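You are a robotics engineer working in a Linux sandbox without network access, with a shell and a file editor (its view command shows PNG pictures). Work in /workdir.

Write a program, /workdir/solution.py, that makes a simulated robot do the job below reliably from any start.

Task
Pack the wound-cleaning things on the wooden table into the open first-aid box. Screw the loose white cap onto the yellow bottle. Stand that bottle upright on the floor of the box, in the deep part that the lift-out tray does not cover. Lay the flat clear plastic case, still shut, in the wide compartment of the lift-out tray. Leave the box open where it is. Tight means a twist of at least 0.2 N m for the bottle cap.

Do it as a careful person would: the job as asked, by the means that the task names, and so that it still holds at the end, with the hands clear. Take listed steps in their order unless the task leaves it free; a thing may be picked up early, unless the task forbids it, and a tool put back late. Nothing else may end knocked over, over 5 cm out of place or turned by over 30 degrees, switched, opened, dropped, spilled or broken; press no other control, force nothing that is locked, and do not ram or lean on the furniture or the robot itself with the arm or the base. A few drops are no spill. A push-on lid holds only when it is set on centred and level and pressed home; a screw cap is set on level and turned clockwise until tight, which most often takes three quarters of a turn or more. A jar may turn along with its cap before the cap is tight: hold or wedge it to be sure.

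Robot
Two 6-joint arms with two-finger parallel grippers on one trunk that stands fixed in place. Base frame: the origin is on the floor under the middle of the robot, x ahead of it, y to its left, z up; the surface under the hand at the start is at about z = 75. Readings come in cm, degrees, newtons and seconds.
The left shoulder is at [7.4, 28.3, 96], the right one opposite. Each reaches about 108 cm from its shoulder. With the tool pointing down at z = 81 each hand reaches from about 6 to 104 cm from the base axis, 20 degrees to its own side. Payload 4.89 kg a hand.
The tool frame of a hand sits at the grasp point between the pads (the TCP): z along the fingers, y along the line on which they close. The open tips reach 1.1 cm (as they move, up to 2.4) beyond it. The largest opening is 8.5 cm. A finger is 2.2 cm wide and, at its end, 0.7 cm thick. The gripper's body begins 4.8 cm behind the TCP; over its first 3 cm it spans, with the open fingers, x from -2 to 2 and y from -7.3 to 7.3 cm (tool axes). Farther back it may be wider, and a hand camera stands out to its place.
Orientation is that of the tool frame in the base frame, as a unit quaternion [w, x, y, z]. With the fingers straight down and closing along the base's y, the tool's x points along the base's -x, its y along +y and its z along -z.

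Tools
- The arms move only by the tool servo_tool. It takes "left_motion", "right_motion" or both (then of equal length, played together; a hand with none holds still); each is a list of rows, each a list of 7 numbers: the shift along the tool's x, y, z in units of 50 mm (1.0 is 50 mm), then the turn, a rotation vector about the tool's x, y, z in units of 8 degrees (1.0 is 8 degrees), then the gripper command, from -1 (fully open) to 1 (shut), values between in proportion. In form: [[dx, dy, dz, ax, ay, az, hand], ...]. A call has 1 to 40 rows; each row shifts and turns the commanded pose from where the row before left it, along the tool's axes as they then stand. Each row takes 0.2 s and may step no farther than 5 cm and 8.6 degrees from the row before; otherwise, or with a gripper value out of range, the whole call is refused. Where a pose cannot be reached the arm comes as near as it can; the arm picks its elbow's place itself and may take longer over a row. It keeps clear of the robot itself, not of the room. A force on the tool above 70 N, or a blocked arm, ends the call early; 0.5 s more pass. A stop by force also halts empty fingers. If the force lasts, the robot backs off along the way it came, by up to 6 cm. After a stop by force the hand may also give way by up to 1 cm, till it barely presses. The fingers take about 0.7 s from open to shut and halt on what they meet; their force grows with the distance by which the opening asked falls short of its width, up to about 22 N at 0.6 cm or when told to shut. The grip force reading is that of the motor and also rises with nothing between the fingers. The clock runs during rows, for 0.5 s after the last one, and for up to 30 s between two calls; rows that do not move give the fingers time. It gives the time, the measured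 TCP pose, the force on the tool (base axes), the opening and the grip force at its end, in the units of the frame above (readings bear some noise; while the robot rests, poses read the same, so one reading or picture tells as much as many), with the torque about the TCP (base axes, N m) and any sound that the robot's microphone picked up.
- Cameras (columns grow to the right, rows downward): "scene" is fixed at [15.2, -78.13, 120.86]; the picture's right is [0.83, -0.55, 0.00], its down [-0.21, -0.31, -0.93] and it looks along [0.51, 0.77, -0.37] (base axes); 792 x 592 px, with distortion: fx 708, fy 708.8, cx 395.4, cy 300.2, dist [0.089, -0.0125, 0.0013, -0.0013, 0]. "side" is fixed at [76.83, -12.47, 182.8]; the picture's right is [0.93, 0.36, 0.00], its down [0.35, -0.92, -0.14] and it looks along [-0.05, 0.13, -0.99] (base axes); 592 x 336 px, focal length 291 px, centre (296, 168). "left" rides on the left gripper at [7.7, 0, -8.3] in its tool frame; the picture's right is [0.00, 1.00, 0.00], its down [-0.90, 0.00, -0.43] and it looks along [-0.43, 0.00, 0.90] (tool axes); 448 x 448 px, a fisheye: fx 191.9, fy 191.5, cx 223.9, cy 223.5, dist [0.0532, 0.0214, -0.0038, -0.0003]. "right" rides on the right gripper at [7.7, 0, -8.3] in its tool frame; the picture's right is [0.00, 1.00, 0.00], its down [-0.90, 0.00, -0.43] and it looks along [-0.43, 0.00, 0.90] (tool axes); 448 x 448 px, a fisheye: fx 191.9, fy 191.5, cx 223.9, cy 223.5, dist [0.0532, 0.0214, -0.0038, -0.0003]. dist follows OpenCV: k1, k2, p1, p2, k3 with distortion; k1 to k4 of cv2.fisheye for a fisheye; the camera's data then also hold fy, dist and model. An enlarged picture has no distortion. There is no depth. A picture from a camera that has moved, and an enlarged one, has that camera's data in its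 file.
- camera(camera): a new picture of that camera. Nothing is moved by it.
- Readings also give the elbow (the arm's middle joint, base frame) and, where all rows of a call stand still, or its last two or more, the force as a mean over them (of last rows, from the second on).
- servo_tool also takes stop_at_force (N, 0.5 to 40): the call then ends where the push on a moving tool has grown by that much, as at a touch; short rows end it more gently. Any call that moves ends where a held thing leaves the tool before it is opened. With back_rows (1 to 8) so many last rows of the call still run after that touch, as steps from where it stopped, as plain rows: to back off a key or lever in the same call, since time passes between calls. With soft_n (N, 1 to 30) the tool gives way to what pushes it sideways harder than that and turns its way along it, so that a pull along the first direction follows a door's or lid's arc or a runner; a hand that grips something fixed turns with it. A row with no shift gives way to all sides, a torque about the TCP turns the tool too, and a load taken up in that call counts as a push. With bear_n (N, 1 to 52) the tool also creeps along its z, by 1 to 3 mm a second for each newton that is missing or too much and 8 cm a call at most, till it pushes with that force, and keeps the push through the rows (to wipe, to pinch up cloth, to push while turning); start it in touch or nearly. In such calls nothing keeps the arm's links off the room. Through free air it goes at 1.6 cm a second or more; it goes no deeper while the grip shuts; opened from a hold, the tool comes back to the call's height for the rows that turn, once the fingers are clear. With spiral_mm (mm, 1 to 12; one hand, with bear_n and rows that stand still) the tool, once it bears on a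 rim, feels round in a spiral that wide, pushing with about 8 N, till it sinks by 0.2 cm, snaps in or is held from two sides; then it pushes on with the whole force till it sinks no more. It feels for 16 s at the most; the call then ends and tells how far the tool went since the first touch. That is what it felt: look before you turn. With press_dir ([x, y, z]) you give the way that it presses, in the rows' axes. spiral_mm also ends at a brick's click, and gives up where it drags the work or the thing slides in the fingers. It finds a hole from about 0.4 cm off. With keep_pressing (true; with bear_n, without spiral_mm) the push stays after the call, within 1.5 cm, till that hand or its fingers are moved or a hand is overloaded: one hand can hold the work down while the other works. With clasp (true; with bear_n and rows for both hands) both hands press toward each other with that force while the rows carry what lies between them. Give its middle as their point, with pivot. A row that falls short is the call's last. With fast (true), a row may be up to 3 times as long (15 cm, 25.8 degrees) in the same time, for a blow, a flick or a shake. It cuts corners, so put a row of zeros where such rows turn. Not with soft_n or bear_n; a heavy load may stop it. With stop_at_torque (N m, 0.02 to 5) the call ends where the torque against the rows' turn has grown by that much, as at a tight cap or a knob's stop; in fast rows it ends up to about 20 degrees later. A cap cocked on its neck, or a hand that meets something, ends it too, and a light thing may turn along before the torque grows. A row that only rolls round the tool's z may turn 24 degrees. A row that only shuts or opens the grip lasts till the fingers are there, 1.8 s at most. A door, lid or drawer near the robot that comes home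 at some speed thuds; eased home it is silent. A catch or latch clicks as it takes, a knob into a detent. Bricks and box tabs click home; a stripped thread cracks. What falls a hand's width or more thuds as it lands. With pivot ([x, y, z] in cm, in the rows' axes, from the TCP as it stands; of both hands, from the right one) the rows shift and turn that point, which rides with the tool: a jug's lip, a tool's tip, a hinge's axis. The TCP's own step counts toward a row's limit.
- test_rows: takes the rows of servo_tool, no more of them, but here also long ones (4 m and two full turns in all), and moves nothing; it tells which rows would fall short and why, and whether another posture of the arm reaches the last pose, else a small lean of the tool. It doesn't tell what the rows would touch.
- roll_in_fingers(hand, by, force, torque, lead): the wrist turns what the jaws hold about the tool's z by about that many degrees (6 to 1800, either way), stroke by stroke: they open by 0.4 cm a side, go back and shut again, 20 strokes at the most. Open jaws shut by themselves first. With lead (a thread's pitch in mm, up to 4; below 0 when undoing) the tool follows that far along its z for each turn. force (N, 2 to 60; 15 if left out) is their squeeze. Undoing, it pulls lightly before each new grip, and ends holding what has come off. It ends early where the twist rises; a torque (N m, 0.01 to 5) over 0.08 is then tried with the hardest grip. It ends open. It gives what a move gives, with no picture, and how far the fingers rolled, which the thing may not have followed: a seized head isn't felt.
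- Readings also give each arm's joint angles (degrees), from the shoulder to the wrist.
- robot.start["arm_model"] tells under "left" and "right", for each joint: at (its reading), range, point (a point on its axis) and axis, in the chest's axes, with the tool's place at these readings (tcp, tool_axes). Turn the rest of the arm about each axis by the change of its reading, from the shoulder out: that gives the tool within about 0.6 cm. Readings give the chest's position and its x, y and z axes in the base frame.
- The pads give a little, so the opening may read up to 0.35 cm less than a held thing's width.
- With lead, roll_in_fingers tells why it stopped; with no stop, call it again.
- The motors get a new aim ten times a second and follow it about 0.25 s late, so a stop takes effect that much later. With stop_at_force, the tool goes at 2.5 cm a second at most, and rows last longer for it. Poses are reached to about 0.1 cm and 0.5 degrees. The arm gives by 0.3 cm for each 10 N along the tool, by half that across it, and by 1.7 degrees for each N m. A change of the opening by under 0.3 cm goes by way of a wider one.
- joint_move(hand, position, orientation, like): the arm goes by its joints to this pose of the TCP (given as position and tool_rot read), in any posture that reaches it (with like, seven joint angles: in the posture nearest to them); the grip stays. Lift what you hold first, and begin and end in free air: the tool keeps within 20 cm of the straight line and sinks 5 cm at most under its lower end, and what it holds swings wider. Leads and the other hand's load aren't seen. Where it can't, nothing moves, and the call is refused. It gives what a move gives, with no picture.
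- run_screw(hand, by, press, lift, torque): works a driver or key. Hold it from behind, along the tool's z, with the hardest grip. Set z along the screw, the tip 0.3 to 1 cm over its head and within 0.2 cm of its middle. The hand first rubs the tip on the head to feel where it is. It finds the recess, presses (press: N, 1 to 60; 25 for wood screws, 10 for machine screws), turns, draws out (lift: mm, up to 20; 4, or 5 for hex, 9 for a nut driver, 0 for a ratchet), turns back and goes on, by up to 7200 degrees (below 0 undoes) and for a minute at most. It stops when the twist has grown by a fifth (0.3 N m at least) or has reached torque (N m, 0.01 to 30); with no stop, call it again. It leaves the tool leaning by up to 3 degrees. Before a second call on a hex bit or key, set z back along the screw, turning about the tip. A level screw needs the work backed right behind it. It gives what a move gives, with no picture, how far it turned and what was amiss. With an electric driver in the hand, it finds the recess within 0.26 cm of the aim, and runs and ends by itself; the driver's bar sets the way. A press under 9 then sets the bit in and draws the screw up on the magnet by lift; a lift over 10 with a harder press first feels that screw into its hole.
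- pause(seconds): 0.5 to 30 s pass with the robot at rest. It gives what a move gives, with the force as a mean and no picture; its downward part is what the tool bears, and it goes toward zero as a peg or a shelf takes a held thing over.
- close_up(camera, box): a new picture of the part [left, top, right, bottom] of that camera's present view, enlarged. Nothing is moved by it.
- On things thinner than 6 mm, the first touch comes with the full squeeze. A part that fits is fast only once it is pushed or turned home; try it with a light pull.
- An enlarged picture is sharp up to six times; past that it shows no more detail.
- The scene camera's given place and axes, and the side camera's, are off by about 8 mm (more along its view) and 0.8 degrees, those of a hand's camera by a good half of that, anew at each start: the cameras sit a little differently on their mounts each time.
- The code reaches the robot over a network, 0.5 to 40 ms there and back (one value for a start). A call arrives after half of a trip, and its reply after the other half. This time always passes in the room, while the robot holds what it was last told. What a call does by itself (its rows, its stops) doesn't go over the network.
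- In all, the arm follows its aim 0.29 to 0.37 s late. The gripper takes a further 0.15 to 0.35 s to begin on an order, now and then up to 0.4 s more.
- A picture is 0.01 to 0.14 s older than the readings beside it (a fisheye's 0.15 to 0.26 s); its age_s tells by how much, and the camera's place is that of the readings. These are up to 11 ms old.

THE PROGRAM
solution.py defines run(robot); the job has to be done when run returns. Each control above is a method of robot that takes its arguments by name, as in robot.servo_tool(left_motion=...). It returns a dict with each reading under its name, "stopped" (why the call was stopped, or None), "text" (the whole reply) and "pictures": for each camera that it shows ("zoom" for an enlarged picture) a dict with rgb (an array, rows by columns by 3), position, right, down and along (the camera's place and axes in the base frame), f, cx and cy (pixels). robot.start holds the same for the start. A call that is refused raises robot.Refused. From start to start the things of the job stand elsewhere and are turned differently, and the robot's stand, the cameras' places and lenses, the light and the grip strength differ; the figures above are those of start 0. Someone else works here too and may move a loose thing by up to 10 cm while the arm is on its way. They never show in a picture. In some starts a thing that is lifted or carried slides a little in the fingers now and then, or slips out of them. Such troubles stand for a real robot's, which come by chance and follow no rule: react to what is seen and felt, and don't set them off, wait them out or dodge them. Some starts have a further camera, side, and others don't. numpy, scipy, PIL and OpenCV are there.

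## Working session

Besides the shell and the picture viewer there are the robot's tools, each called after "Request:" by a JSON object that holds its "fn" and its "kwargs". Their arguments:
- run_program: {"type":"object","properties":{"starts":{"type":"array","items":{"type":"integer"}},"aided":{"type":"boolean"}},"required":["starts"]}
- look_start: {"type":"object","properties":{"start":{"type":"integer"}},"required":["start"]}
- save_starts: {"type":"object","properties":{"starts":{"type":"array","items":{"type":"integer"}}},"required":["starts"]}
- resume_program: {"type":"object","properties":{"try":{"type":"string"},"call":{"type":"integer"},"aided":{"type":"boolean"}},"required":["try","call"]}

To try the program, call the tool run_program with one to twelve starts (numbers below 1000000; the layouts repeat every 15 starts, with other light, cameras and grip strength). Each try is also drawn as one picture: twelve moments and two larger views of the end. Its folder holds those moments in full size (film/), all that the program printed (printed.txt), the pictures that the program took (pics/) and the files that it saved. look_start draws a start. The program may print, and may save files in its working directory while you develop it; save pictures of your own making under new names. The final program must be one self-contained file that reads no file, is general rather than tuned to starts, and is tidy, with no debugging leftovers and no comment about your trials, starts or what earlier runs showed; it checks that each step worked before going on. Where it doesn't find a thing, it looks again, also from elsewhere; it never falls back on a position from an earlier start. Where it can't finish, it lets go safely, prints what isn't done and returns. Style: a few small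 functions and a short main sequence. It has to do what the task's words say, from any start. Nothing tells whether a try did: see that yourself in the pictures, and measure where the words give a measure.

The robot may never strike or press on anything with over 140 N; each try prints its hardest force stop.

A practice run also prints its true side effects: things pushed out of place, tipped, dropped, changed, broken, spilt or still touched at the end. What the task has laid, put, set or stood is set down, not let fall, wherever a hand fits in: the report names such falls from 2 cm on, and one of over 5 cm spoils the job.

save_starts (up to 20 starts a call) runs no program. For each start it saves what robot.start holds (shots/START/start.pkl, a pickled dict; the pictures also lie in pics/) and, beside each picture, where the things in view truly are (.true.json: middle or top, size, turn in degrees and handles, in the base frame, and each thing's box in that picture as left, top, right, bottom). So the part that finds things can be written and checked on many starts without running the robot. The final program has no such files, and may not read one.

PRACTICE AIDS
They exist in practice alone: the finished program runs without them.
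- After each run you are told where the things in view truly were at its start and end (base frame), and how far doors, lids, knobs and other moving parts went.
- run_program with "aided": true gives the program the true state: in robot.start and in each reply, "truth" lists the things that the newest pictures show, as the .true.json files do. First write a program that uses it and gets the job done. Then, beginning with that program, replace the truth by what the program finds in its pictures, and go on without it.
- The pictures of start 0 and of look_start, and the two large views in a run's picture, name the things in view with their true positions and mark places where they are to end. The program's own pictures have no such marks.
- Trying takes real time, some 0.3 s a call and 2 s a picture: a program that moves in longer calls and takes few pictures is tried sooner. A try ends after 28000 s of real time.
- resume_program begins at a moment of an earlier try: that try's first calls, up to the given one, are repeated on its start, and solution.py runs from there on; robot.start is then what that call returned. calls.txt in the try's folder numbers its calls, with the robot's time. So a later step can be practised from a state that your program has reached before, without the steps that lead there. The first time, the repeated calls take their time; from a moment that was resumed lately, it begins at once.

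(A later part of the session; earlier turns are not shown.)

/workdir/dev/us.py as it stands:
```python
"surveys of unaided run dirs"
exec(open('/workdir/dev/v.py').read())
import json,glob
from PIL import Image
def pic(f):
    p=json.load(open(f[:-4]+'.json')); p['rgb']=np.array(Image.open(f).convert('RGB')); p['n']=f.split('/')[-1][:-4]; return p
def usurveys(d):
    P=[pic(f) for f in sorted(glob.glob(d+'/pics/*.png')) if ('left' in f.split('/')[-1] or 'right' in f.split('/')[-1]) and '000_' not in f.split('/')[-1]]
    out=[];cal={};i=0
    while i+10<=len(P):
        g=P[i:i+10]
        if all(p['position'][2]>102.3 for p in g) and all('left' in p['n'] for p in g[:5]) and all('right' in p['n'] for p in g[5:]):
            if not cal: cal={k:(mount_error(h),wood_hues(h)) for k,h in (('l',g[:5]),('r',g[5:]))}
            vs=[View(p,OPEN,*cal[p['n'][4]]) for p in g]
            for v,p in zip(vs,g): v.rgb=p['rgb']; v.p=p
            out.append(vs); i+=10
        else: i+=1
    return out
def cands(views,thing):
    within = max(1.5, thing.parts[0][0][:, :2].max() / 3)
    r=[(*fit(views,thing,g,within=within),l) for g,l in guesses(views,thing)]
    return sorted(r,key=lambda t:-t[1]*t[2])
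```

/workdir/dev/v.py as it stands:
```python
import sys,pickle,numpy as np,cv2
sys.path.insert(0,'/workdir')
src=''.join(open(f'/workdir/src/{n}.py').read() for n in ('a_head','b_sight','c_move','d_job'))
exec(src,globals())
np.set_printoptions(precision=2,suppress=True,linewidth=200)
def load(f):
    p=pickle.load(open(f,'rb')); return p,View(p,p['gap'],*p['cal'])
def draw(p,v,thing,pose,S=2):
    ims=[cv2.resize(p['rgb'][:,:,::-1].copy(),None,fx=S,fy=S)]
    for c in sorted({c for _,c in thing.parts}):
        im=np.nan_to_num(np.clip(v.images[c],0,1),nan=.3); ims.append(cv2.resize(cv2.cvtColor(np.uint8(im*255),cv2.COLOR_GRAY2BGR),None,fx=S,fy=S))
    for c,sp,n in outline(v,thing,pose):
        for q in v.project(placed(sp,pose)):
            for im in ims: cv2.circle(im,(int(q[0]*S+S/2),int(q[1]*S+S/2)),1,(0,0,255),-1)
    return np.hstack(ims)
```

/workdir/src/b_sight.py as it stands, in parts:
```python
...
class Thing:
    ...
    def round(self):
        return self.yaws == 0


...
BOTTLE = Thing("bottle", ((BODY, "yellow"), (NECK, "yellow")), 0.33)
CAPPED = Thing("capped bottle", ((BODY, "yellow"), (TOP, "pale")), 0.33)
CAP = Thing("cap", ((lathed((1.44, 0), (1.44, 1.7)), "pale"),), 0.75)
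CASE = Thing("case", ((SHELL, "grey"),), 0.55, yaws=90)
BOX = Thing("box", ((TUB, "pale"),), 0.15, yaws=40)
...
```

Request:
{"fn": "run_program", "kwargs": {"starts": [42,47,48,49,52,54,56,58,59,61], "aided": true}}

```text
start 42: the program ran to its end; ended at 982 s after 554 calls; force stops 0; side effects: antiseptic bottle tipped; antiseptic bottle was dropped, not set down; picture: runs/022_start42/film.png
truly, at the start (base frame, cm): antiseptic bottle middle [63.2, 2.4, 79.7], turned 1.0 degrees; first-aid box well top [95.6, 3.3, 75.3], turned -89.0 degrees; clear plastic case middle [69.0, -46.3, 76.1], turned -163.0 degrees; wide tray well top [95.3, 16.4, 81.8], turned -89.0 degrees; bottle cap middle [67.0, 17.9, 75.9], turned -90.0 degrees; alcohol swab sachet middle [69.6, -32.3, 75.2]; iodine swab sachet middle [72.0, -28.1, 75.8]; alcohol swab sachet middle [72.5, -27.5, 75.2]; paper scrap middle [72.8, -18.3, 75.4]; long wrapped bandage middle [66.6, -6.6, 76.2]; clear case lid middle [69.0, -46.4, 77.8], turned to -0.0 degrees (shut 0.0, open 95.0)
truly, at the end (base frame, cm): antiseptic bottle middle [84.2, 13.5, 77.1], turned -9.0 degrees; first-aid box well top [95.6, 3.3, 75.3], turned -89.0 degrees; clear plastic case middle [69.0, -46.3, 76.1], turned -163.0 degrees; wide tray well top [95.3, 16.3, 81.7], turned -89.0 degrees; clear case lid middle [69.0, -46.4, 77.8], turned to -0.0 degrees (shut 0.0, open 95.0); alcohol swab sachet middle [69.6, -32.3, 75.2]; iodine swab sachet middle [72.0, -28.1, 75.8]; alcohol swab sachet middle [72.5, -27.5, 75.2]; paper scrap middle [72.8, -18.3, 75.4]; long gauze roll middle [81.9, 29.0, 76.3]; short wrapped bandage middle [82.1, -20.5, 76.3]
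truly, parts that move: clear case lid turns from 0 (shut) to 95 (open) degrees: -0 at the start, -0 to -0 on the way, -0 at the end; first-aid box lid turns from 0 (shut) to 90 (open) degrees: 96.8 at the start, 96.8 to 96.8 on the way, 96.8 at the end; red latch turns from 0 (shut) to 70 (open) degrees: 70.1 at the start, 70.1 to 70.1 on the way, 70.1 at the end; red carry handle turns from 0 (shut) to 90 (open) degrees: 0.4 at the start, 0.4 to 0.5 on the way, 0.5 at the end
The cap is tight at 0.35 N m.
Beginning the step again: dropped on purpose.
Beginning the step again: something is in the way to the fallen capped bottle.
Beginning the step again: the capped bottle is not seen where it should be.
Beginning the step again: the capped bottle is not seen where it should be.
Beginning the step again: something is in the way to the fallen capped bottle.
Beginning the step again: the capped bottle is not seen where it should be.
Beginning the step again: the capped bottle is not seen where it should be.
Beginning the step again: the capped bottle is not seen where it should be.
Beginning the step again: the capped bottle is not seen where it should be.
Beginning the step again: something is in the way to the fallen capped bottle.
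Stopped (too many tries). Not done: standing the bottle in the box.

start 47: the program ran to its end; ended at 476 s after 265 calls; force stops 0; side effects: none; picture: runs/022_start47/film.png
truly, at the start (base frame, cm): antiseptic bottle middle [66.5, 31.5, 79.7], turned -134.0 degrees; first-aid box well top [90.6, 8.3, 75.3], turned -89.0 degrees; clear plastic case middle [57.7, -15.5, 76.1], turned -83.0 degrees; wide tray well top [90.3, 21.4, 81.8], turned -89.0 degrees; clear case lid middle [57.8, -15.5, 77.8], turned to -0.0 degrees (shut 0.0, open 95.0); paper scrap middle [67.8, -13.3, 75.4]; long wrapped bandage middle [61.6, -1.6, 76.2]; torn foil wrapper middle [71.2, -6.9, 75.3]; iodine swab sachet middle [67.0, -23.1, 75.8]; alcohol swab sachet middle [67.5, -22.5, 75.2]; short wrapped bandage middle [77.1, -15.5, 76.3]; torn paper sleeve middle [74.1, -3.6, 75.4]; alcohol swab sachet middle [64.6, -27.3, 75.2]; bottle cap middle [90.4, -12.9, 85.7], turned -140.0 degrees; alcohol bottle middle [90.4, -12.9, 80.6], turned -140.0 degrees; paper scrap middle [83.7, 0.4, 75.3]
truly, at the end (base frame, cm): antiseptic bottle middle [89.6, 8.4, 80.0], turned -138.0 degrees; first-aid box well top [90.6, 8.3, 75.3], turned -89.0 degrees; clear plastic case middle [57.7, -15.5, 76.1], turned -83.0 degrees; wide tray well top [90.3, 21.3, 81.8], turned -89.0 degrees; alcohol swab sachet middle [64.6, -27.3, 75.2]; iodine swab sachet middle [67.0, -23.1, 75.8]; clear case lid middle [57.8, -15.5, 77.8], turned to -0.0 degrees (shut 0.0, open 95.0); alcohol swab sachet middle [67.5, -22.5, 75.2]; long gauze roll middle [76.9, 34.0, 76.3]; paper scrap middle [67.8, -13.3, 75.4]; short gauze roll middle [80.2, 29.2, 76.4]; short wrapped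 bandage middle [77.1, -15.5, 76.3]; plaster tape roll middle [84.7, 35.0, 76.2], turned 132.0 degrees; plaster tape roll middle [85.4, 30.8, 76.2], turned 132.0 degrees
truly, parts that move: clear case lid turns from 0 (shut) to 95 (open) degrees: -0 at the start, -0 to -0 on the way, -0 at the end; red latch turns from 0 (shut) to 70 (open) degrees: 70.1 at the start, 70.1 to 70.1 on the way, 70.1 at the end; first-aid box lid turns from 0 (shut) to 90 (open) degrees: 96.8 at the start, 96.8 to 96.8 on the way, 96.8 at the end; red carry handle turns from 0 (shut) to 90 (open) degrees: 0.4 at the start, 0.4 to 0.5 on the way, 0.5 at the end
The cap is tight at 0.39 N m.
Beginning the step again: dropped on purpose.
The job is done.

start 48: the program ran to its end; ended at 473 s after 264 calls; force stops 0; side effects: none; picture: runs/022_start48/film.png
truly, at the start (base frame, cm): antiseptic bottle middle [56.4, 28.1, 79.7], turned 130.0 degrees; first-aid box well top [90.6, 3.3, 75.3], turned -89.0 degrees; clear plastic case middle [54.4, -27.0, 76.1], turned 129.0 degrees; wide tray well top [90.3, 16.4, 81.8], turned -89.0 degrees; bottle cap middle [62.0, 17.9, 75.9], turned -90.0 degrees; long wrapped bandage middle [61.6, -6.6, 76.2]; long gauze roll middle [76.9, 29.0, 76.3]; clear case lid middle [54.3, -27.0, 77.8], turned to -0.0 degrees (shut 0.0, open 95.0); paper scrap middle [67.8, -18.3, 75.4]; short gauze roll middle [80.2, 24.2, 76.4]; torn foil wrapper middle [71.2, -11.9, 75.3]; plaster tape roll middle [84.7, 30.0, 76.2], turned 132.0 degrees; iodine swab sachet middle [67.0, -28.1, 75.8]; torn paper sleeve middle [74.1, -8.6, 75.4]; alcohol swab sachet middle [67.5, -27.5, 75.2]; plaster tape roll middle [85.4, 25.8,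 76.2], turned 132.0 degrees
truly, at the end (base frame, cm): antiseptic bottle middle [89.7, 3.2, 80.0], turned 124.0 degrees; first-aid box well top [90.6, 3.3, 75.3], turned -89.0 degrees; clear plastic case middle [54.4, -27.0, 76.1], turned 129.0 degrees; wide tray well top [90.3, 16.3, 81.8], turned -89.0 degrees; clear case lid middle [54.3, -27.0, 77.8], turned to -0.0 degrees (shut 0.0, open 95.0); alcohol swab sachet middle [64.6, -32.3, 75.2]; iodine swab sachet middle [67.0, -28.1, 75.8]; alcohol swab sachet middle [67.5, -27.5, 75.2]; paper scrap middle [67.8, -18.3, 75.4]; long gauze roll middle [76.9, 29.0, 76.3]; short wrapped bandage middle [77.1, -20.5, 76.3]; torn foil wrapper middle [71.2, -11.9, 75.3]; short gauze roll middle [80.2, 24.2, 76.4]; long wrapped bandage middle [61.6, -6.6, 76.2]; plaster tape roll middle [84.7, 30.0, 76.2], turned 132.0 degrees
truly, parts that move: clear case lid turns from 0 (shut) to 95 (open) degrees: -0 at the start, -0 to -0 on the way, -0 at the end; red latch turns from 0 (shut) to 70 (open) degrees: 70.1 at the start, 70.1 to 70.1 on the way, 70.1 at the end; first-aid box lid turns from 0 (shut) to 90 (open) degrees: 96.8 at the start, 96.8 to 96.8 on the way, 96.8 at the end; red carry handle turns from 0 (shut) to 90 (open) degrees: 0.4 at the start, 0.4 to 0.5 on the way, 0.5 at the end
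The cap is tight at 0.34 N m.
Beginning the step again: dropped on purpose.
The job is done.

start 49: the program ran to its end; ended at 614 s after 339 calls; force stops 0; side effects: none; picture: runs/022_start49/film.png
truly, at the start (base frame, cm): antiseptic bottle middle [50.7, 28.8, 79.7], turned 147.0 degrees; first-aid box well top [85.6, 8.3, 75.3], turned -89.0 degrees; clear plastic case middle [76.3, -28.7, 76.1], turned 154.0 degrees; wide tray well top [85.3, 21.4, 81.8], turned -89.0 degrees; long wrapped bandage middle [56.6, -1.6, 76.2]; paper scrap middle [62.8, -13.3, 75.4]; torn foil wrapper middle [66.2, -6.9, 75.3]; long gauze roll middle [71.9, 34.0, 76.3]; torn paper sleeve middle [69.1, -3.6, 75.4]; iodine swab sachet middle [62.0, -23.1, 75.8]; short wrapped bandage middle [72.1, -15.5, 76.3]; alcohol swab sachet middle [62.5, -22.5, 75.2]; bottle cap middle [85.4, -12.9, 85.7], turned -140.0 degrees; short gauze roll middle [75.2, 29.2, 76.4]; plaster tape roll middle [79.7, 35.0, 76.2], turned 132.0 degrees; plaster tape roll middle [80.4, 30.8, 76.2], turned 132.0 degrees
truly, at the end (base frame, cm): antiseptic bottle middle [84.7, 8.3, 80.0], turned 99.0 degrees; first-aid box well top [85.6, 8.3, 75.3], turned -89.0 degrees; clear plastic case middle [76.3, -28.7, 76.1], turned 154.0 degrees; wide tray well top [85.3, 21.3, 81.8], turned -89.0 degrees; alcohol swab sachet middle [59.6, -27.3, 75.2]; iodine swab sachet middle [62.0, -23.1, 75.8]; alcohol swab sachet middle [62.5, -22.5, 75.2]; long gauze roll middle [71.9, 34.0, 76.3]; clear case lid middle [76.3, -28.8, 77.8], turned to -0.0 degrees (shut 0.0, open 95.0); short gauze roll middle [75.2, 29.2, 76.4]; plaster tape roll middle [79.7, 35.0, 76.2], turned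 132.0 degrees; paper scrap middle [62.8, -13.3, 75.4]; short wrapped bandage middle [72.1, -15.5, 76.3]; plaster tape roll middle [80.4, 30.8, 76.2], turned 132.0 degrees; cough syrup carton middle [87.1, -42.0, 77.1], turned -90.0 degrees; bottle cap middle [85.4, -12.9, 85.7], turned -140.0 degrees
truly, parts that move: clear case lid turns from 0 (shut) to 95 (open) degrees: -0 at the start, -0 to -0 on the way, -0 at the end; red latch turns from 0 (shut) to 70 (open) degrees: 70.1 at the start, 70.1 to 70.1 on the way, 70.1 at the end; first-aid box lid turns from 0 (shut) to 90 (open) degrees: 96.8 at the start, 96.8 to 96.8 on the way, 96.8 at the end; red carry handle turns from 0 (shut) to 90 (open) degrees: 0.4 at the start, 0.4 to 0.5 on the way, 0.5 at the end
The cap is tight at 0.37 N m.
Beginning the step again: dropped on purpose.
Beginning the step again: the bottle had fallen over.
The job is done.

start 52: the program ran to its end; ended at 440 s after 241 calls; force stops 0; side effects: none; picture: runs/022_start52/film.png
truly, at the start (base frame, cm): antiseptic bottle middle [52.8, 11.5, 79.7], turned -113.0 degrees; first-aid box well top [85.6, 8.3, 75.3], turned -89.0 degrees; clear plastic case middle [57.6, -41.6, 76.1], turned 57.0 degrees; wide tray well top [85.3, 21.4, 81.8], turned -89.0 degrees; iodine swab sachet middle [62.0, -23.1, 75.8]; alcohol swab sachet middle [62.5, -22.5, 75.2]; alcohol swab sachet middle [59.6, -27.3, 75.2]; paper scrap middle [62.8, -13.3, 75.4]; bottle cap middle [57.0, 22.9, 75.9], turned -90.0 degrees; short wrapped bandage middle [72.1, -15.5, 76.3]; clear case lid middle [57.5, -41.5, 77.8], turned to -0.0 degrees (shut 0.0, open 95.0); torn foil wrapper middle [66.2, -6.9, 75.3]; long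 wrapped bandage middle [56.6, -1.6, 76.2]; bottle cap middle [85.4, -12.9, 85.7], turned -140.0 degrees; torn paper sleeve middle [69.1, -3.6, 75.4]; long gauze roll middle [71.9, 34.0, 76.3]
truly, at the end (base frame, cm): antiseptic bottle middle [84.6, 8.2, 80.0], turned -103.0 degrees; first-aid box well top [85.6, 8.3, 75.3], turned -89.0 degrees; clear plastic case middle [57.6, -41.6, 76.1], turned 57.0 degrees; wide tray well top [85.3, 21.3, 81.8], turned -89.0 degrees; clear case lid middle [57.5, -41.5, 77.8], turned to -0.0 degrees (shut 0.0, open 95.0); alcohol swab sachet middle [59.6, -27.3, 75.2]; iodine swab sachet middle [62.0, -23.1, 75.8]; alcohol swab sachet middle [62.5, -22.5, 75.2]; long gauze roll middle [71.9, 34.0, 76.3]; short gauze roll middle [75.2, 29.2, 76.4]; plaster tape roll middle [79.7, 35.0, 76.2], turned 132.0 degrees; paper scrap middle [62.8, -13.3, 75.4]; short wrapped bandage middle [72.1, -15.5, 76.3]; plaster tape roll middle [80.4, 30.8, 76.2], turned 132.0 degrees; cough syrup carton middle [87.1, -42.0, 77.1], turned -90.0 degrees; bottle cap middle [85.4, -12.9, 85.7], turned -140.0 degrees
truly, parts that move: clear case lid turns from 0 (shut) to 95 (open) degrees: -0 at the start, -0 to -0 on the way, -0 at the end; red latch turns from 0 (shut) to 70 (open) degrees: 70.1 at the start, 70.1 to 70.1 on the way, 70.1 at the end; first-aid box lid turns from 0 (shut) to 90 (open) degrees: 96.8 at the start, 96.8 to 96.8 on the way, 96.8 at the end; red carry handle turns from 0 (shut) to 90 (open) degrees: 0.4 at the start, 0.4 to 0.5 on the way, 0.5 at the end
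Beginning the step again: dropped on purpose.
The cap is tight at 0.34 N m.
The job is done.

start 54: the program ran to its end; ended at 470 s after 242 calls; force stops 0; side effects: none; picture: runs/022_start54/film.png
truly, at the start (base frame, cm): antiseptic bottle middle [61.0, 36.6, 79.7], turned 146.0 degrees; first-aid box well top [85.6, 13.3, 75.3], turned -89.0 degrees; clear plastic case middle [74.6, -22.3, 76.1], turned 111.0 degrees; wide tray well top [85.3, 26.4, 81.8], turned -89.0 degrees; long wrapped bandage middle [56.7, 3.4, 76.2]; paper scrap middle [62.8, -8.3, 75.4]; torn foil wrapper middle [66.2, -1.9, 75.3]; torn paper sleeve middle [69.1, 1.4, 75.4]; iodine swab sachet middle [62.0, -18.1, 75.8]; short wrapped bandage middle [72.1, -10.5, 76.3]; alcohol swab sachet middle [62.5, -17.5, 75.2]; bottle cap middle [85.4, -7.9, 85.7], turned -140.0 degrees; bottle cap middle [57.0, 27.9, 75.9], turned -90.0 degrees; alcohol swab sachet middle [59.6, -22.3, 75.2]; long gauze roll middle [71.9, 39.0, 76.3]; paper scrap middle [78.7, 5.4, 75.3]
truly, at the end (base frame, cm): antiseptic bottle middle [84.4, 13.3, 80.0], turned 163.0 degrees; first-aid box well top [85.6, 13.3, 75.3], turned -89.0 degrees; clear plastic case middle [74.6, -22.3, 76.1], turned 111.0 degrees; wide tray well top [85.3, 26.3, 81.8], turned -89.0 degrees; alcohol swab sachet middle [59.6, -22.3, 75.2]; long gauze roll middle [71.9, 39.0, 76.3]; iodine swab sachet middle [62.0, -18.1, 75.8]; short gauze roll middle [75.2, 34.2, 76.4]; clear case lid middle [74.5, -22.3, 77.8], turned to -0.0 degrees (shut 0.0, open 95.0); alcohol swab sachet middle [62.5, -17.5, 75.2]; plaster tape roll middle [79.7, 40.0, 76.2], turned 132.0 degrees; plaster tape roll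 middle [80.4, 35.8, 76.2], turned 132.0 degrees; cough syrup carton middle [87.1, -37.0, 77.1], turned -90.0 degrees; paper scrap middle [62.8, -8.3, 75.4]; lift-out tray middle [85.4, 24.3, 83.1], turned -89.0 degrees; short wrapped bandage middle [72.1, -10.5, 76.3]
truly, parts that move: clear case lid turns from 0 (shut) to 95 (open) degrees: -0 at the start, -0 to -0 on the way, -0 at the end; red latch turns from 0 (shut) to 70 (open) degrees: 70.1 at the start, 70.1 to 70.1 on the way, 70.1 at the end; first-aid box lid turns from 0 (shut) to 90 (open) degrees: 96.8 at the start, 96.8 to 96.8 on the way, 96.8 at the end; red carry handle turns from 0 (shut) to 90 (open) degrees: 0.4 at the start, 0.4 to 0.5 on the way, 0.5 at the end; carton flap turns from 0 (shut) to 88 (open) degrees: -0 at the start, -0 to -0 on the way, -0 at the end
Beginning the step again: dropped on purpose.
The cap is tight at 0.34 N m.
The job is done.

start 56: the program ran to its end; ended at 718 s after 392 calls; force stops 0; side effects: none; picture: runs/022_start56/film.png
truly, at the start (base frame, cm): antiseptic bottle middle [72.4, 7.4, 79.7], turned 54.0 degrees; first-aid box well top [90.6, 8.3, 75.3], turned -89.0 degrees; clear plastic case middle [70.7, -49.2, 76.1], turned -174.0 degrees; wide tray well top [90.3, 21.4, 81.8], turned -89.0 degrees; bottle cap middle [62.0, 22.9, 75.9], turned -90.0 degrees; long gauze roll middle [76.9, 34.0, 76.3]; short gauze roll middle [80.2, 29.2, 76.4]; lift-out tray middle [90.4, 19.4, 83.1], turned -89.0 degrees; iodine swab sachet middle [67.0, -23.1, 75.8]; paper scrap middle [67.8, -13.3, 75.4]; alcohol swab sachet middle [64.6, -27.3, 75.2]; alcohol swab sachet middle [67.5, -22.5, 75.2]; long wrapped bandage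 middle [61.6, -1.6, 76.2]; plaster tape roll middle [85.4, 30.8, 76.2], turned 132.0 degrees; plaster tape roll middle [84.7, 35.0, 76.2], turned 132.0 degrees; first-aid box middle [90.7, 13.9, 80.2], turned -89.0 degrees
truly, at the end (base frame, cm): antiseptic bottle middle [89.4, 8.4, 80.0], turned 152.0 degrees; first-aid box well top [90.6, 8.3, 75.3], turned -89.0 degrees; clear plastic case middle [70.7, -49.2, 76.1], turned -174.0 degrees; wide tray well top [90.3, 21.3, 81.8], turned -89.0 degrees; clear case lid middle [70.7, -49.3, 77.8], turned to -0.0 degrees (shut 0.0, open 95.0); alcohol swab sachet middle [64.6, -27.3, 75.2]; iodine swab sachet middle [67.0, -23.1, 75.8]; alcohol swab sachet middle [67.5, -22.5, 75.2]; long gauze roll middle [76.9, 34.0, 76.3]; paper scrap middle [67.8, -13.3, 75.4]; short gauze roll middle [80.2, 29.2, 76.4]; short wrapped bandage middle [77.1, -15.5, 76.3]; plaster tape roll middle [84.7, 35.0, 76.2], turned 132.0 degrees; plaster tape roll middle [85.4, 30.8, 76.2], turned 132.0 degrees
truly, parts that move: clear case lid turns from 0 (shut) to 95 (open) degrees: -0 at the start, -0 to -0 on the way, -0 at the end; red latch turns from 0 (shut) to 70 (open) degrees: 70.1 at the start, 70.1 to 70.1 on the way, 70.1 at the end; first-aid box lid turns from 0 (shut) to 90 (open) degrees: 96.8 at the start, 96.8 to 96.8 on the way, 96.8 at the end; red carry handle turns from 0 (shut) to 90 (open) degrees: 0.4 at the start, 0.4 to 0.5 on the way, 0.5 at the end; carton flap turns from 0 (shut) to 88 (open) degrees: -0 at the start, -0 to -0 on the way, -0 at the end
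The cap is tight at 0.33 N m.
Beginning the step again: dropped on purpose.
Beginning the step again: the thing has slipped from the fingers.
Beginning the step again: the bottle had fallen over.
The job is done.

start 58: the program ran to its end; ended at 459 s after 242 calls; force stops 0; side effects: none; picture: runs/022_start58/film.png
truly, at the start (base frame, cm): antiseptic bottle middle [72.2, -1.7, 79.7], turned -111.0 degrees; first-aid box well top [90.6, 3.3, 75.3], turned -89.0 degrees; clear plastic case middle [73.4, -42.5, 76.1], turned -157.0 degrees; wide tray well top [90.3, 16.4, 81.8], turned -89.0 degrees; long gauze roll middle [76.9, 29.0, 76.3]; short gauze roll middle [80.2, 24.2, 76.4]; plaster tape roll middle [84.7, 30.0, 76.2], turned 132.0 degrees; plaster tape roll middle [85.4, 25.8, 76.2], turned 132.0 degrees; bottle cap middle [62.0, 17.9, 75.9], turned -90.0 degrees; lift-out tray middle [90.4, 14.4, 83.1], turned -89.0 degrees; long wrapped bandage middle [61.6, -6.6, 76.2]; paper scrap middle [67.8, -18.3, 75.4]; iodine swab sachet middle [67.0, -28.1, 75.8]; alcohol swab sachet middle [67.5, -27.5, 75.2]; alcohol swab sachet middle [64.6, -32.3, 75.2]; first-aid box middle [90.7, 8.9, 80.2], turned -89.0 degrees
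truly, at the end (base frame, cm): antiseptic bottle middle [89.3, 3.0, 80.0], turned -115.0 degrees; first-aid box well top [90.6, 3.3, 75.3], turned -89.0 degrees; clear plastic case middle [73.4, -42.5, 76.1], turned -157.0 degrees; wide tray well top [90.3, 16.3, 81.8], turned -89.0 degrees; alcohol swab sachet middle [64.6, -32.3, 75.2]; clear case lid middle [73.4, -42.6, 77.8], turned to -0.0 degrees (shut 0.0, open 95.0); iodine swab sachet middle [67.0, -28.1, 75.8]; alcohol swab sachet middle [67.5, -27.5, 75.2]; paper scrap middle [67.8, -18.3, 75.4]; long gauze roll middle [76.9, 29.0, 76.3]; short wrapped bandage middle [77.1, -20.5, 76.3]; torn foil wrapper middle [71.2, -11.9, 75.3]; short gauze roll middle [80.2, 24.2, 76.4]; long wrapped bandage middle [61.6, -6.6, 76.2]; plaster tape roll middle [84.7, 30.0, 76.2], turned 132.0 degrees
truly, parts that move: clear case lid turns from 0 (shut) to 95 (open) degrees: -0 at the start, -0 to -0 on the way, -0 at the end; red latch turns from 0 (shut) to 70 (open) degrees: 70.1 at the start, 70.1 to 70.1 on the way, 70.1 at the end; first-aid box lid turns from 0 (shut) to 90 (open) degrees: 96.8 at the start, 96.8 to 96.8 on the way, 96.8 at the end; red carry handle turns from 0 (shut) to 90 (open) degrees: 0.4 at the start, 0.4 to 0.5 on the way, 0.5 at the end
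Beginning the step again: dropped on purpose.
The cap is tight at 0.33 N m.
The job is done.

start 59: the program ran to its end; ended at 451 s after 242 calls; force stops 0; side effects: none; picture: runs/022_start59/film.png
truly, at the start (base frame, cm): antiseptic bottle middle [60.0, 28.7, 79.7], turned -178.0 degrees; first-aid box well top [95.6, 3.3, 75.3], turned -89.0 degrees; clear plastic case middle [79.5, -46.1, 76.1], turned 76.0 degrees; wide tray well top [95.3, 16.4, 81.8], turned -89.0 degrees; long wrapped bandage middle [66.6, -6.6, 76.2]; paper scrap middle [72.8, -18.3, 75.4]; bottle cap middle [67.0, 17.9, 75.9], turned -90.0 degrees; torn foil wrapper middle [76.2, -11.9, 75.3]; long gauze roll middle [81.9, 29.0, 76.3]; torn paper sleeve middle [79.1, -8.6, 75.4]; iodine swab sachet middle [72.0, -28.1, 75.8]; alcohol swab sachet middle [72.5, -27.5, 75.2]; short gauze roll middle [85.2, 24.2, 76.4]; alcohol swab sachet middle [69.6, -32.3, 75.2]; short wrapped bandage middle [82.1, -20.5, 76.3]; plaster tape roll middle [89.7, 30.0, 76.2], turned 132.0 degrees
truly, at the end (base frame, cm): antiseptic bottle middle [93.6, 3.3, 80.0], turned -177.0 degrees; first-aid box well top [95.6, 3.3, 75.3], turned -89.0 degrees; clear plastic case middle [79.5, -46.1, 76.1], turned 76.0 degrees; wide tray well top [95.3, 16.3, 81.8], turned -89.0 degrees; alcohol swab sachet middle [69.6, -32.3, 75.2]; iodine swab sachet middle [72.0, -28.1, 75.8]; alcohol swab sachet middle [72.5, -27.5, 75.2]; clear case lid middle [79.4, -46.1, 77.8], turned to -0.0 degrees (shut 0.0, open 95.0); paper scrap middle [72.8, -18.3, 75.4]; long gauze roll middle [81.9, 29.0, 76.3]; short wrapped bandage middle [82.1, -20.5, 76.3]
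truly, parts that move: clear case lid turns from 0 (shut) to 95 (open) degrees: -0 at the start, -0 to -0 on the way, -0 at the end; first-aid box lid turns from 0 (shut) to 90 (open) degrees: 96.8 at the start, 96.8 to 96.8 on the way, 96.8 at the end; red latch turns from 0 (shut) to 70 (open) degrees: 70.1 at the start, 70.1 to 70.1 on the way, 70.1 at the end; red carry handle turns from 0 (shut) to 90 (open) degrees: 0.4 at the start, 0.4 to 0.5 on the way, 0.5 at the end
Beginning the step again: dropped on purpose.
The cap is tight at 0.33 N m.
The job is done.

start 61: the program ran to its end; ended at 1138 s after 658 calls; force stops 0; side effects: none; picture: runs/022_start61/film.png
truly, at the start (base frame, cm): antiseptic bottle middle [55.7, 20.2, 79.7], turned -43.0 degrees; first-aid box well top [90.6, 8.3, 75.3], turned -89.0 degrees; clear plastic case middle [88.5, -27.7, 76.1], turned -87.0 degrees; wide tray well top [90.3, 21.4, 81.8], turned -89.0 degrees; iodine swab sachet middle [67.0, -23.1, 75.8]; alcohol swab sachet middle [67.5, -22.5, 75.2]; paper scrap middle [67.8, -13.3, 75.4]; alcohol swab sachet middle [64.6, -27.3, 75.2]; long gauze roll middle [76.9, 34.0, 76.3]; short gauze roll middle [80.2, 29.2, 76.4]; short wrapped bandage middle [77.1, -15.5, 76.3]; long wrapped bandage middle [61.6, -1.6, 76.2]; torn foil wrapper middle [71.2, -6.9, 75.3]; bottle cap middle [62.0, 22.9, 75.9], turned -90.0 degrees; plaster tape roll middle [84.7, 35.0, 76.2], turned 132.0 degrees; plaster tape roll middle [85.4, 30.8, 76.2], turned 132.0 degrees
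truly, at the end (base frame, cm): antiseptic bottle middle [88.9, 8.2, 80.0], turned -128.0 degrees; first-aid box well top [90.6, 8.3, 75.3], turned -89.0 degrees; clear plastic case middle [88.5, -27.7, 76.1], turned -87.0 degrees; wide tray well top [90.3, 21.3, 81.8], turned -89.0 degrees; alcohol swab sachet middle [64.6, -27.3, 75.2]; iodine swab sachet middle [67.0, -23.1, 75.8]; alcohol swab sachet middle [67.5, -22.5, 75.2]; long gauze roll middle [76.9, 34.0, 76.3]; paper scrap middle [67.8, -13.3, 75.4]; short gauze roll middle [80.2, 29.2, 76.4]; short wrapped bandage middle [77.1, -15.5, 76.3]; plaster tape roll middle [84.7, 35.0, 76.2], turned 132.0 degrees; clear case lid middle [88.5, -27.7, 77.8], turned to -0.0 degrees (shut 0.0, open 95.0); plaster tape roll middle [85.4, 30.8, 76.2], turned 132.0 degrees
truly, parts that move: red latch turns from 0 (shut) to 70 (open) degrees: 70.1 at the start, 70.1 to 70.1 on the way, 70.1 at the end; first-aid box lid turns from 0 (shut) to 90 (open) degrees: 96.8 at the start, 96.8 to 96.8 on the way, 96.8 at the end; clear case lid turns from 0 (shut) to 95 (open) degrees: -0 at the start, -0 to -0 on the way, -0 at the end; carton flap turns from 0 (shut) to 88 (open) degrees: -0 at the start, -0 to -0 on the way, -0 at the end; red carry handle turns from 0 (shut) to 90 (open) degrees: 0.4 at the start, 0.4 to 0.5 on the way, 0.5 at the end
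Beginning the step again: the bottle was set down on the way.
Beginning the step again: the bottle was set down on the way.
Beginning the step again: the bottle was set down on the way.
The cap is tight at 0.35 N m.
Beginning the step again: the capped bottle was set down on the way.
Beginning the step again: the capped bottle was set down on the way.
Beginning the step again: dropped on purpose.
Beginning the step again: the bottle had fallen over.
Beginning the step again: the capped bottle was set down on the way.
The job is done.
```

```bash
cd /workdir; grep -v "^       TEXT" runs/022_start61/log.txt | grep -A3 "ROUTE" | grep -E "^ *[0-9]" | sed -E 's/ T \[[^]]*\]//; s/ cap\[.*//; s/stopped in row/row/; s/\(left hand\)//; s/\{.*\}//; s/: the force on the tool.* bottle\[/ FORCE bottle[/' | cut -c1-150 | head -22; echo; grep -E "FIT.*(fallen|capped bottle x10)|TROUBLE" runs/022_start42/log.txt | sed -n 3,14p | cut -c1-150; grep -B1 "in the way" runs/022_start42/log.txt | head -1 | cut -c1-200; for s in 49 56 61; do grep -E "fallen.*x10" runs/022_start$s/log.txt | cut -c1-150; done
```

```text
  85.4 l n3 [55.69 20.13 81.71] yaw0 gap4.23 F [-0.3  0.2 -1.4] j6 10   bottle[55.7, 20.1] z76.0 y-43 t0
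  87.6 l n10 [53.48 17.95 81.62] yaw0 gap4.26 F [-0.6  0.5  0.6] j6 12  row 2  FORCE bottle[53.7, 17.9] z75.0 y-44 t0
  88.6 l n11 [53.5  17.94 81.62] yaw0 gap4.26 F [ 0.3 -0.7 -0.2] j6 12  row 2  FORCE bottle[53.7, 17.9] z75.0 y-44 t0
 171.9 l n3 [53.64 18.03 81.63] yaw0 gap4.28 F [0.1 0.5 0.2] j6 12   bottle[53.7, 18.0] z76.0 y-44 t0
 174.4 l n9 [50.79 15.28 81.67] yaw0 gap4.28 F [-1.   0.   0.5] j6 16  row 2  FORCE bottle[51.0, 15.3] z75.0 y-45 t0
 175.4 l n12 [50.81 15.29 81.67] yaw0 gap4.28 F [ 0.6 -0.5 -1. ] j6 16  row 2  FORCE bottle[51.1, 15.3] z75.0 y-45 t0
 261.2 l n3 [51.08 15.27 81.59] yaw0 gap4.23 F [-0.3  0.  -1. ] j6 16   bottle[51.0, 15.3] z76.0 y-45 t0
 263.3 l n8 [48.97 13.34 81.59] yaw0 gap4.23 F [-0.7 -0.3 -0.1] j6 19  row 2  FORCE bottle[49.0, 13.4] z75.0 y-44 t0
 264.2 l n11 [48.98 13.36 81.59] yaw0 gap4.23 F [0.3 0.1 1.2] j6 19  row 2  FORCE bottle[49.0, 13.4] z75.0 y-44 t0
 347.8 l n3 [48.93 13.31 81.63] yaw-0 gap4.26 F [-0.9  0.9 -0.6] j6 18   bottle[49.0, 13.3] z76.0 y-44 t0
 354.3 l n7 [41.97  2.07 81.75] yaw-0 gap4.26 F [-0.8 -0.2 -1.5] j6 33   bottle[42.1, 2.1] z76.1 y-44 t0
 356.2 l n12 [42.15  1.99 80.62] yaw-0 gap4.26 F [-0.5 -0.2  0.5] j6 33  row 7  FORCE bottle[42.2, 2.0] z75.0 y-44 t0
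 547.8 l n3 [42.46  2.05 81.53] yaw-0 gap4.24 F [-0.3  0.6 -1.1] j6 33   bottle[42.4, 2.1] z76.0 y-44 t0
 551.9 l n15 [47.93  7.68 81.57] yaw-0 gap4.28 F [-0.4  0.4 -0.8] j6 25  row 4  FORCE bottle[47.7, 7.7] z75.0 y-44 t0
 552.9 l n11 [47.98  7.63 81.55] yaw-0 gap4.28 F [-0.1  0.3  1. ] j6 25  row 2  FORCE bottle[47.7, 7.6] z75.0 y-44 t0
 636.6 l n3 [47.68  7.77 81.64] yaw0 gap4.24 F [-0.1 -0.7 -1.1] j6 25   bottle[47.7, 7.8] z76.0 y-44 t0
 641.4 l n12 [55.61 12.37 81.62] yaw0 gap4.24 F [-0.1 -0.8  0.5] j6 18  row 4  FORCE bottle[55.2, 12.4] z75.0 y-47 t0
 642.4 l n11 [55.6  12.37 81.62] yaw0 gap4.24 F [ 0.7 -0.1  0.7] j6 18  row 2  FORCE bottle[55.2, 12.4] z75.0 y-47 t0
 727.5 l n3 [55.2  12.35 81.6 ] yaw-0 gap4.23 F [ 0.6 -0.3 -0.5] j6 18   bottle[55.1, 12.4] z75.9 y-47 t0
 736.4 l n9 [74.45  9.43 81.73] yaw-0 gap4.23 F [-0.5  0.6 -0.6] j6 15   bottle[74.4, 9.4] z76.0 y-47 t0
 738.2 l n12 [74.54  9.44 80.7 ] yaw-0 gap4.23 F [ 0.3 -0.4  1.5] j6 15  row 7  FORCE bottle[74.4, 9.4] z75.0 y-47 t0
 854.2 l n4 [66.64 12.22 81.08] yaw-6 gap4.18 F [ 0.9 -0.4 -0.4] j6 9   bottle[66.4, 12.3] z77.4 y-95 t90

TROUBLE dropped on purpose
   FIT#48 fallen capped bottle x10 [ 83.81  13.11  75.   -98.58   0.     0.  ] sup 0.79 d0.33 bottle[84.2, 13.5] z74.1 y-9 t90
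   FIT#48 fallen capped bottle x10 [83.61 11.69 75.   79.19  0.    0.  ] sup 0.55 d1.32 bottle[84.2, 13.5] z74.1 y-9 t90
   FIT#49 fallen capped bottle x1 [ 84.17  13.24  75.   -99.39   0.     0.  ] sup 0.70 d0.38 bottle[84.2, 13.5] z74.1 y-9 t90
TROUBLE something is in the way to the fallen capped bottle
   FIT#59 capped bottle x10 [83.88 10.7  75.    0.    0.    0.  ] sup 0.35 d1.54 bottle[84.2, 13.5] z74.1 y-9 t90
   FIT#59 capped bottle x10 [83.88 10.7  75.    0.    0.    0.  ] sup 0.35 d1.54 bottle[84.2, 13.5] z74.1 y-9 t90
TROUBLE the capped bottle is not seen where it should be
   FIT#70 capped bottle x10 [89.61 30.46 75.    0.    0.    0.  ] sup 0.52 d2.94 bottle[84.2, 13.5] z74.1 y-9 t90
   FIT#70 capped bottle x10 [89.61 30.46 75.    0.    0.    0.  ] sup 0.52 d2.94 bottle[84.2, 13.5] z74.1 y-9 t90
TROUBLE the capped bottle is not seen where it should be
   FIT#81 fallen capped bottle x10 [ 83.88  13.14  75.   -97.76   0.     0.  ] sup 0.60 d0.18 bottle[84.2, 13.5] z74.1 y-9 t90
 415.9 l n14 [83.94 13.1  86.73] yaw81 gap6.53 F [-1.   0.6  1.2] T [ 0.02 -0.05  0.  ] j6 93 {'stop_at_force': 3} stopped in row 4 (left hand): the force on the tool changed by as much as w
   FIT#48 fallen capped bottle x10 [ 62.86  13.98  75.   156.32   0.     0.  ] sup 0.63 d0.14 bottle[61.5, 14.6] z74.6 y67 t90
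   FIT#48 fallen capped bottle x10 [ 61.53  14.56  75.   336.63   0.     0.  ] sup 0.72 d1.57 bottle[61.5, 14.6] z74.6 y67 t90
   FIT#48 fallen capped bottle x10 [ 65.44   9.42  75.   344.04   0.     0.  ] sup 0.70 d1.61 bottle[65.2, 9.6] z74.5 y74 t90
   FIT#61 fallen capped bottle x10 [ 51.34   2.84  75.   -46.03   0.     0.  ] sup 0.77 d0.37 bottle[51.1, 3.1] z74.1 y-136 t90
   FIT#113 fallen capped bottle x10 [66.51 12.47 75.   -0.96  0.    0.  ] sup 0.69 d1.56 bottle[66.3, 12.4] z74.2 y-94 t90
```

```bash
cd /workdir; nproc; cat > dev/t64.py <<'E'
exec(open('/workdir/dev/us.py').read())
from multiprocessing import Pool
cv2.setNumThreads(1)
def one(d):
    S=usurveys(d); out=[]
    def best(vs,t):
        c=[x for x in cands(vs,t) if x[1]>t.doubt]
        return (t.name,d[-2:],c[0][0][:2].round(0).tolist(),round(c[0][1],2),round(float(c[0][2]),2)) if c else None
    out+=[best(S[0],t) for t in (BOTTLE,CAP,BOX,CASE)]
    for vs in S[1:]: out+=[best(vs,t) for t in (CAPPED,CASE)]
    return [o for o in out if o]
if __name__=='__main__':
    ds=[d for d in sorted(glob.glob('/workdir/runs/018_start*')+glob.glob('/workdir/runs/020_start*')+['/workdir/runs/022_start42']) if d[-11:]!='018_start51']
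    R=sum(Pool(4).map(one,ds),[])
    for n in ('bottle','cap','box','case','capped bottle'):
        r=sorted([x for x in R if x[0]==n],key=lambda x:x[4]); print(n,len(r),[x[1:] for x in r[:22 if 'capped' in n else 3]],'median',r[len(r)//2][4])
E
OMP_NUM_THREADS=1 timeout 570 python3 dev/t64.py
```

```text
2
bottle 24 [('49', [51.0, 29.0], np.float64(0.81), 0.45), ('51', [81.0, 21.0], np.float64(0.65), 0.45), ('64', [51.0, 29.0], np.float64(0.66), 0.45)] median 0.49
cap 24 [('54', [57.0, 28.0], np.float64(0.95), 0.67), ('49', [57.0, 23.0], np.float64(0.9), 0.68), ('52', [57.0, 23.0], np.float64(0.83), 0.69)] median 0.73
box 24 [('42', [95.0, 9.0], np.float64(0.6), 0.48), ('42', [95.0, 9.0], np.float64(0.6), 0.48), ('47', [90.0, 14.0], np.float64(0.62), 0.5)] median 0.52
case 109 [('44', [79.0, -46.0], np.float64(1.0), 0.49), ('42', [69.0, -47.0], np.float64(0.98), 0.5), ('42', [69.0, -47.0], np.float64(0.98), 0.51)] median 0.66
capped bottle 49 [('42', [90.0, 30.0], np.float64(0.52), 0.14), ('42', [90.0, 30.0], np.float64(0.45), 0.14), ('42', [90.0, 31.0], np.float64(0.36), 0.16), ('46', [85.0, 35.0], np.float64(0.35), 0.16), ('57', [89.0, 31.0], np.float64(0.42), 0.16), ('42', [89.0, 31.0], np.float64(0.37), 0.16), ('51', [90.0, 36.0], np.float64(0.33), 0.17), ('55', [85.0, 35.0], np.float64(0.33), 0.17), ('57', [90.0, 31.0], np.float64(0.33), 0.17), ('42', [90.0, 31.0], np.float64(0.36), 0.17), ('42', [84.0, 11.0], np.float64(0.35), 0.32), ('42', [84.0, 11.0], np.float64(0.35), 0.32), ('63', [69.0, -2.0], np.float64(0.35), 0.36), ('63', [69.0, -2.0], np.float64(0.34), 0.36), ('48', [42.0, 2.0], np.float64(0.68), 0.38), ('56', [43.0, 2.0], np.float64(0.81), 0.38), ('63', [42.0, 2.0], np.float64(0.74), 0.38), ('45', [73.0, 9.0], np.float64(0.68), 0.39), ('64', [42.0, 2.0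], np.float64(0.73), 0.39), ('49', [42.0, 2.0], np.float64(0.67), 0.4), ('52', [42.0, 2.0], np.float64(0.81), 0.4), ('54', [42.0, 2.0], np.float64(0.67), 0.4)] median 0.41
```

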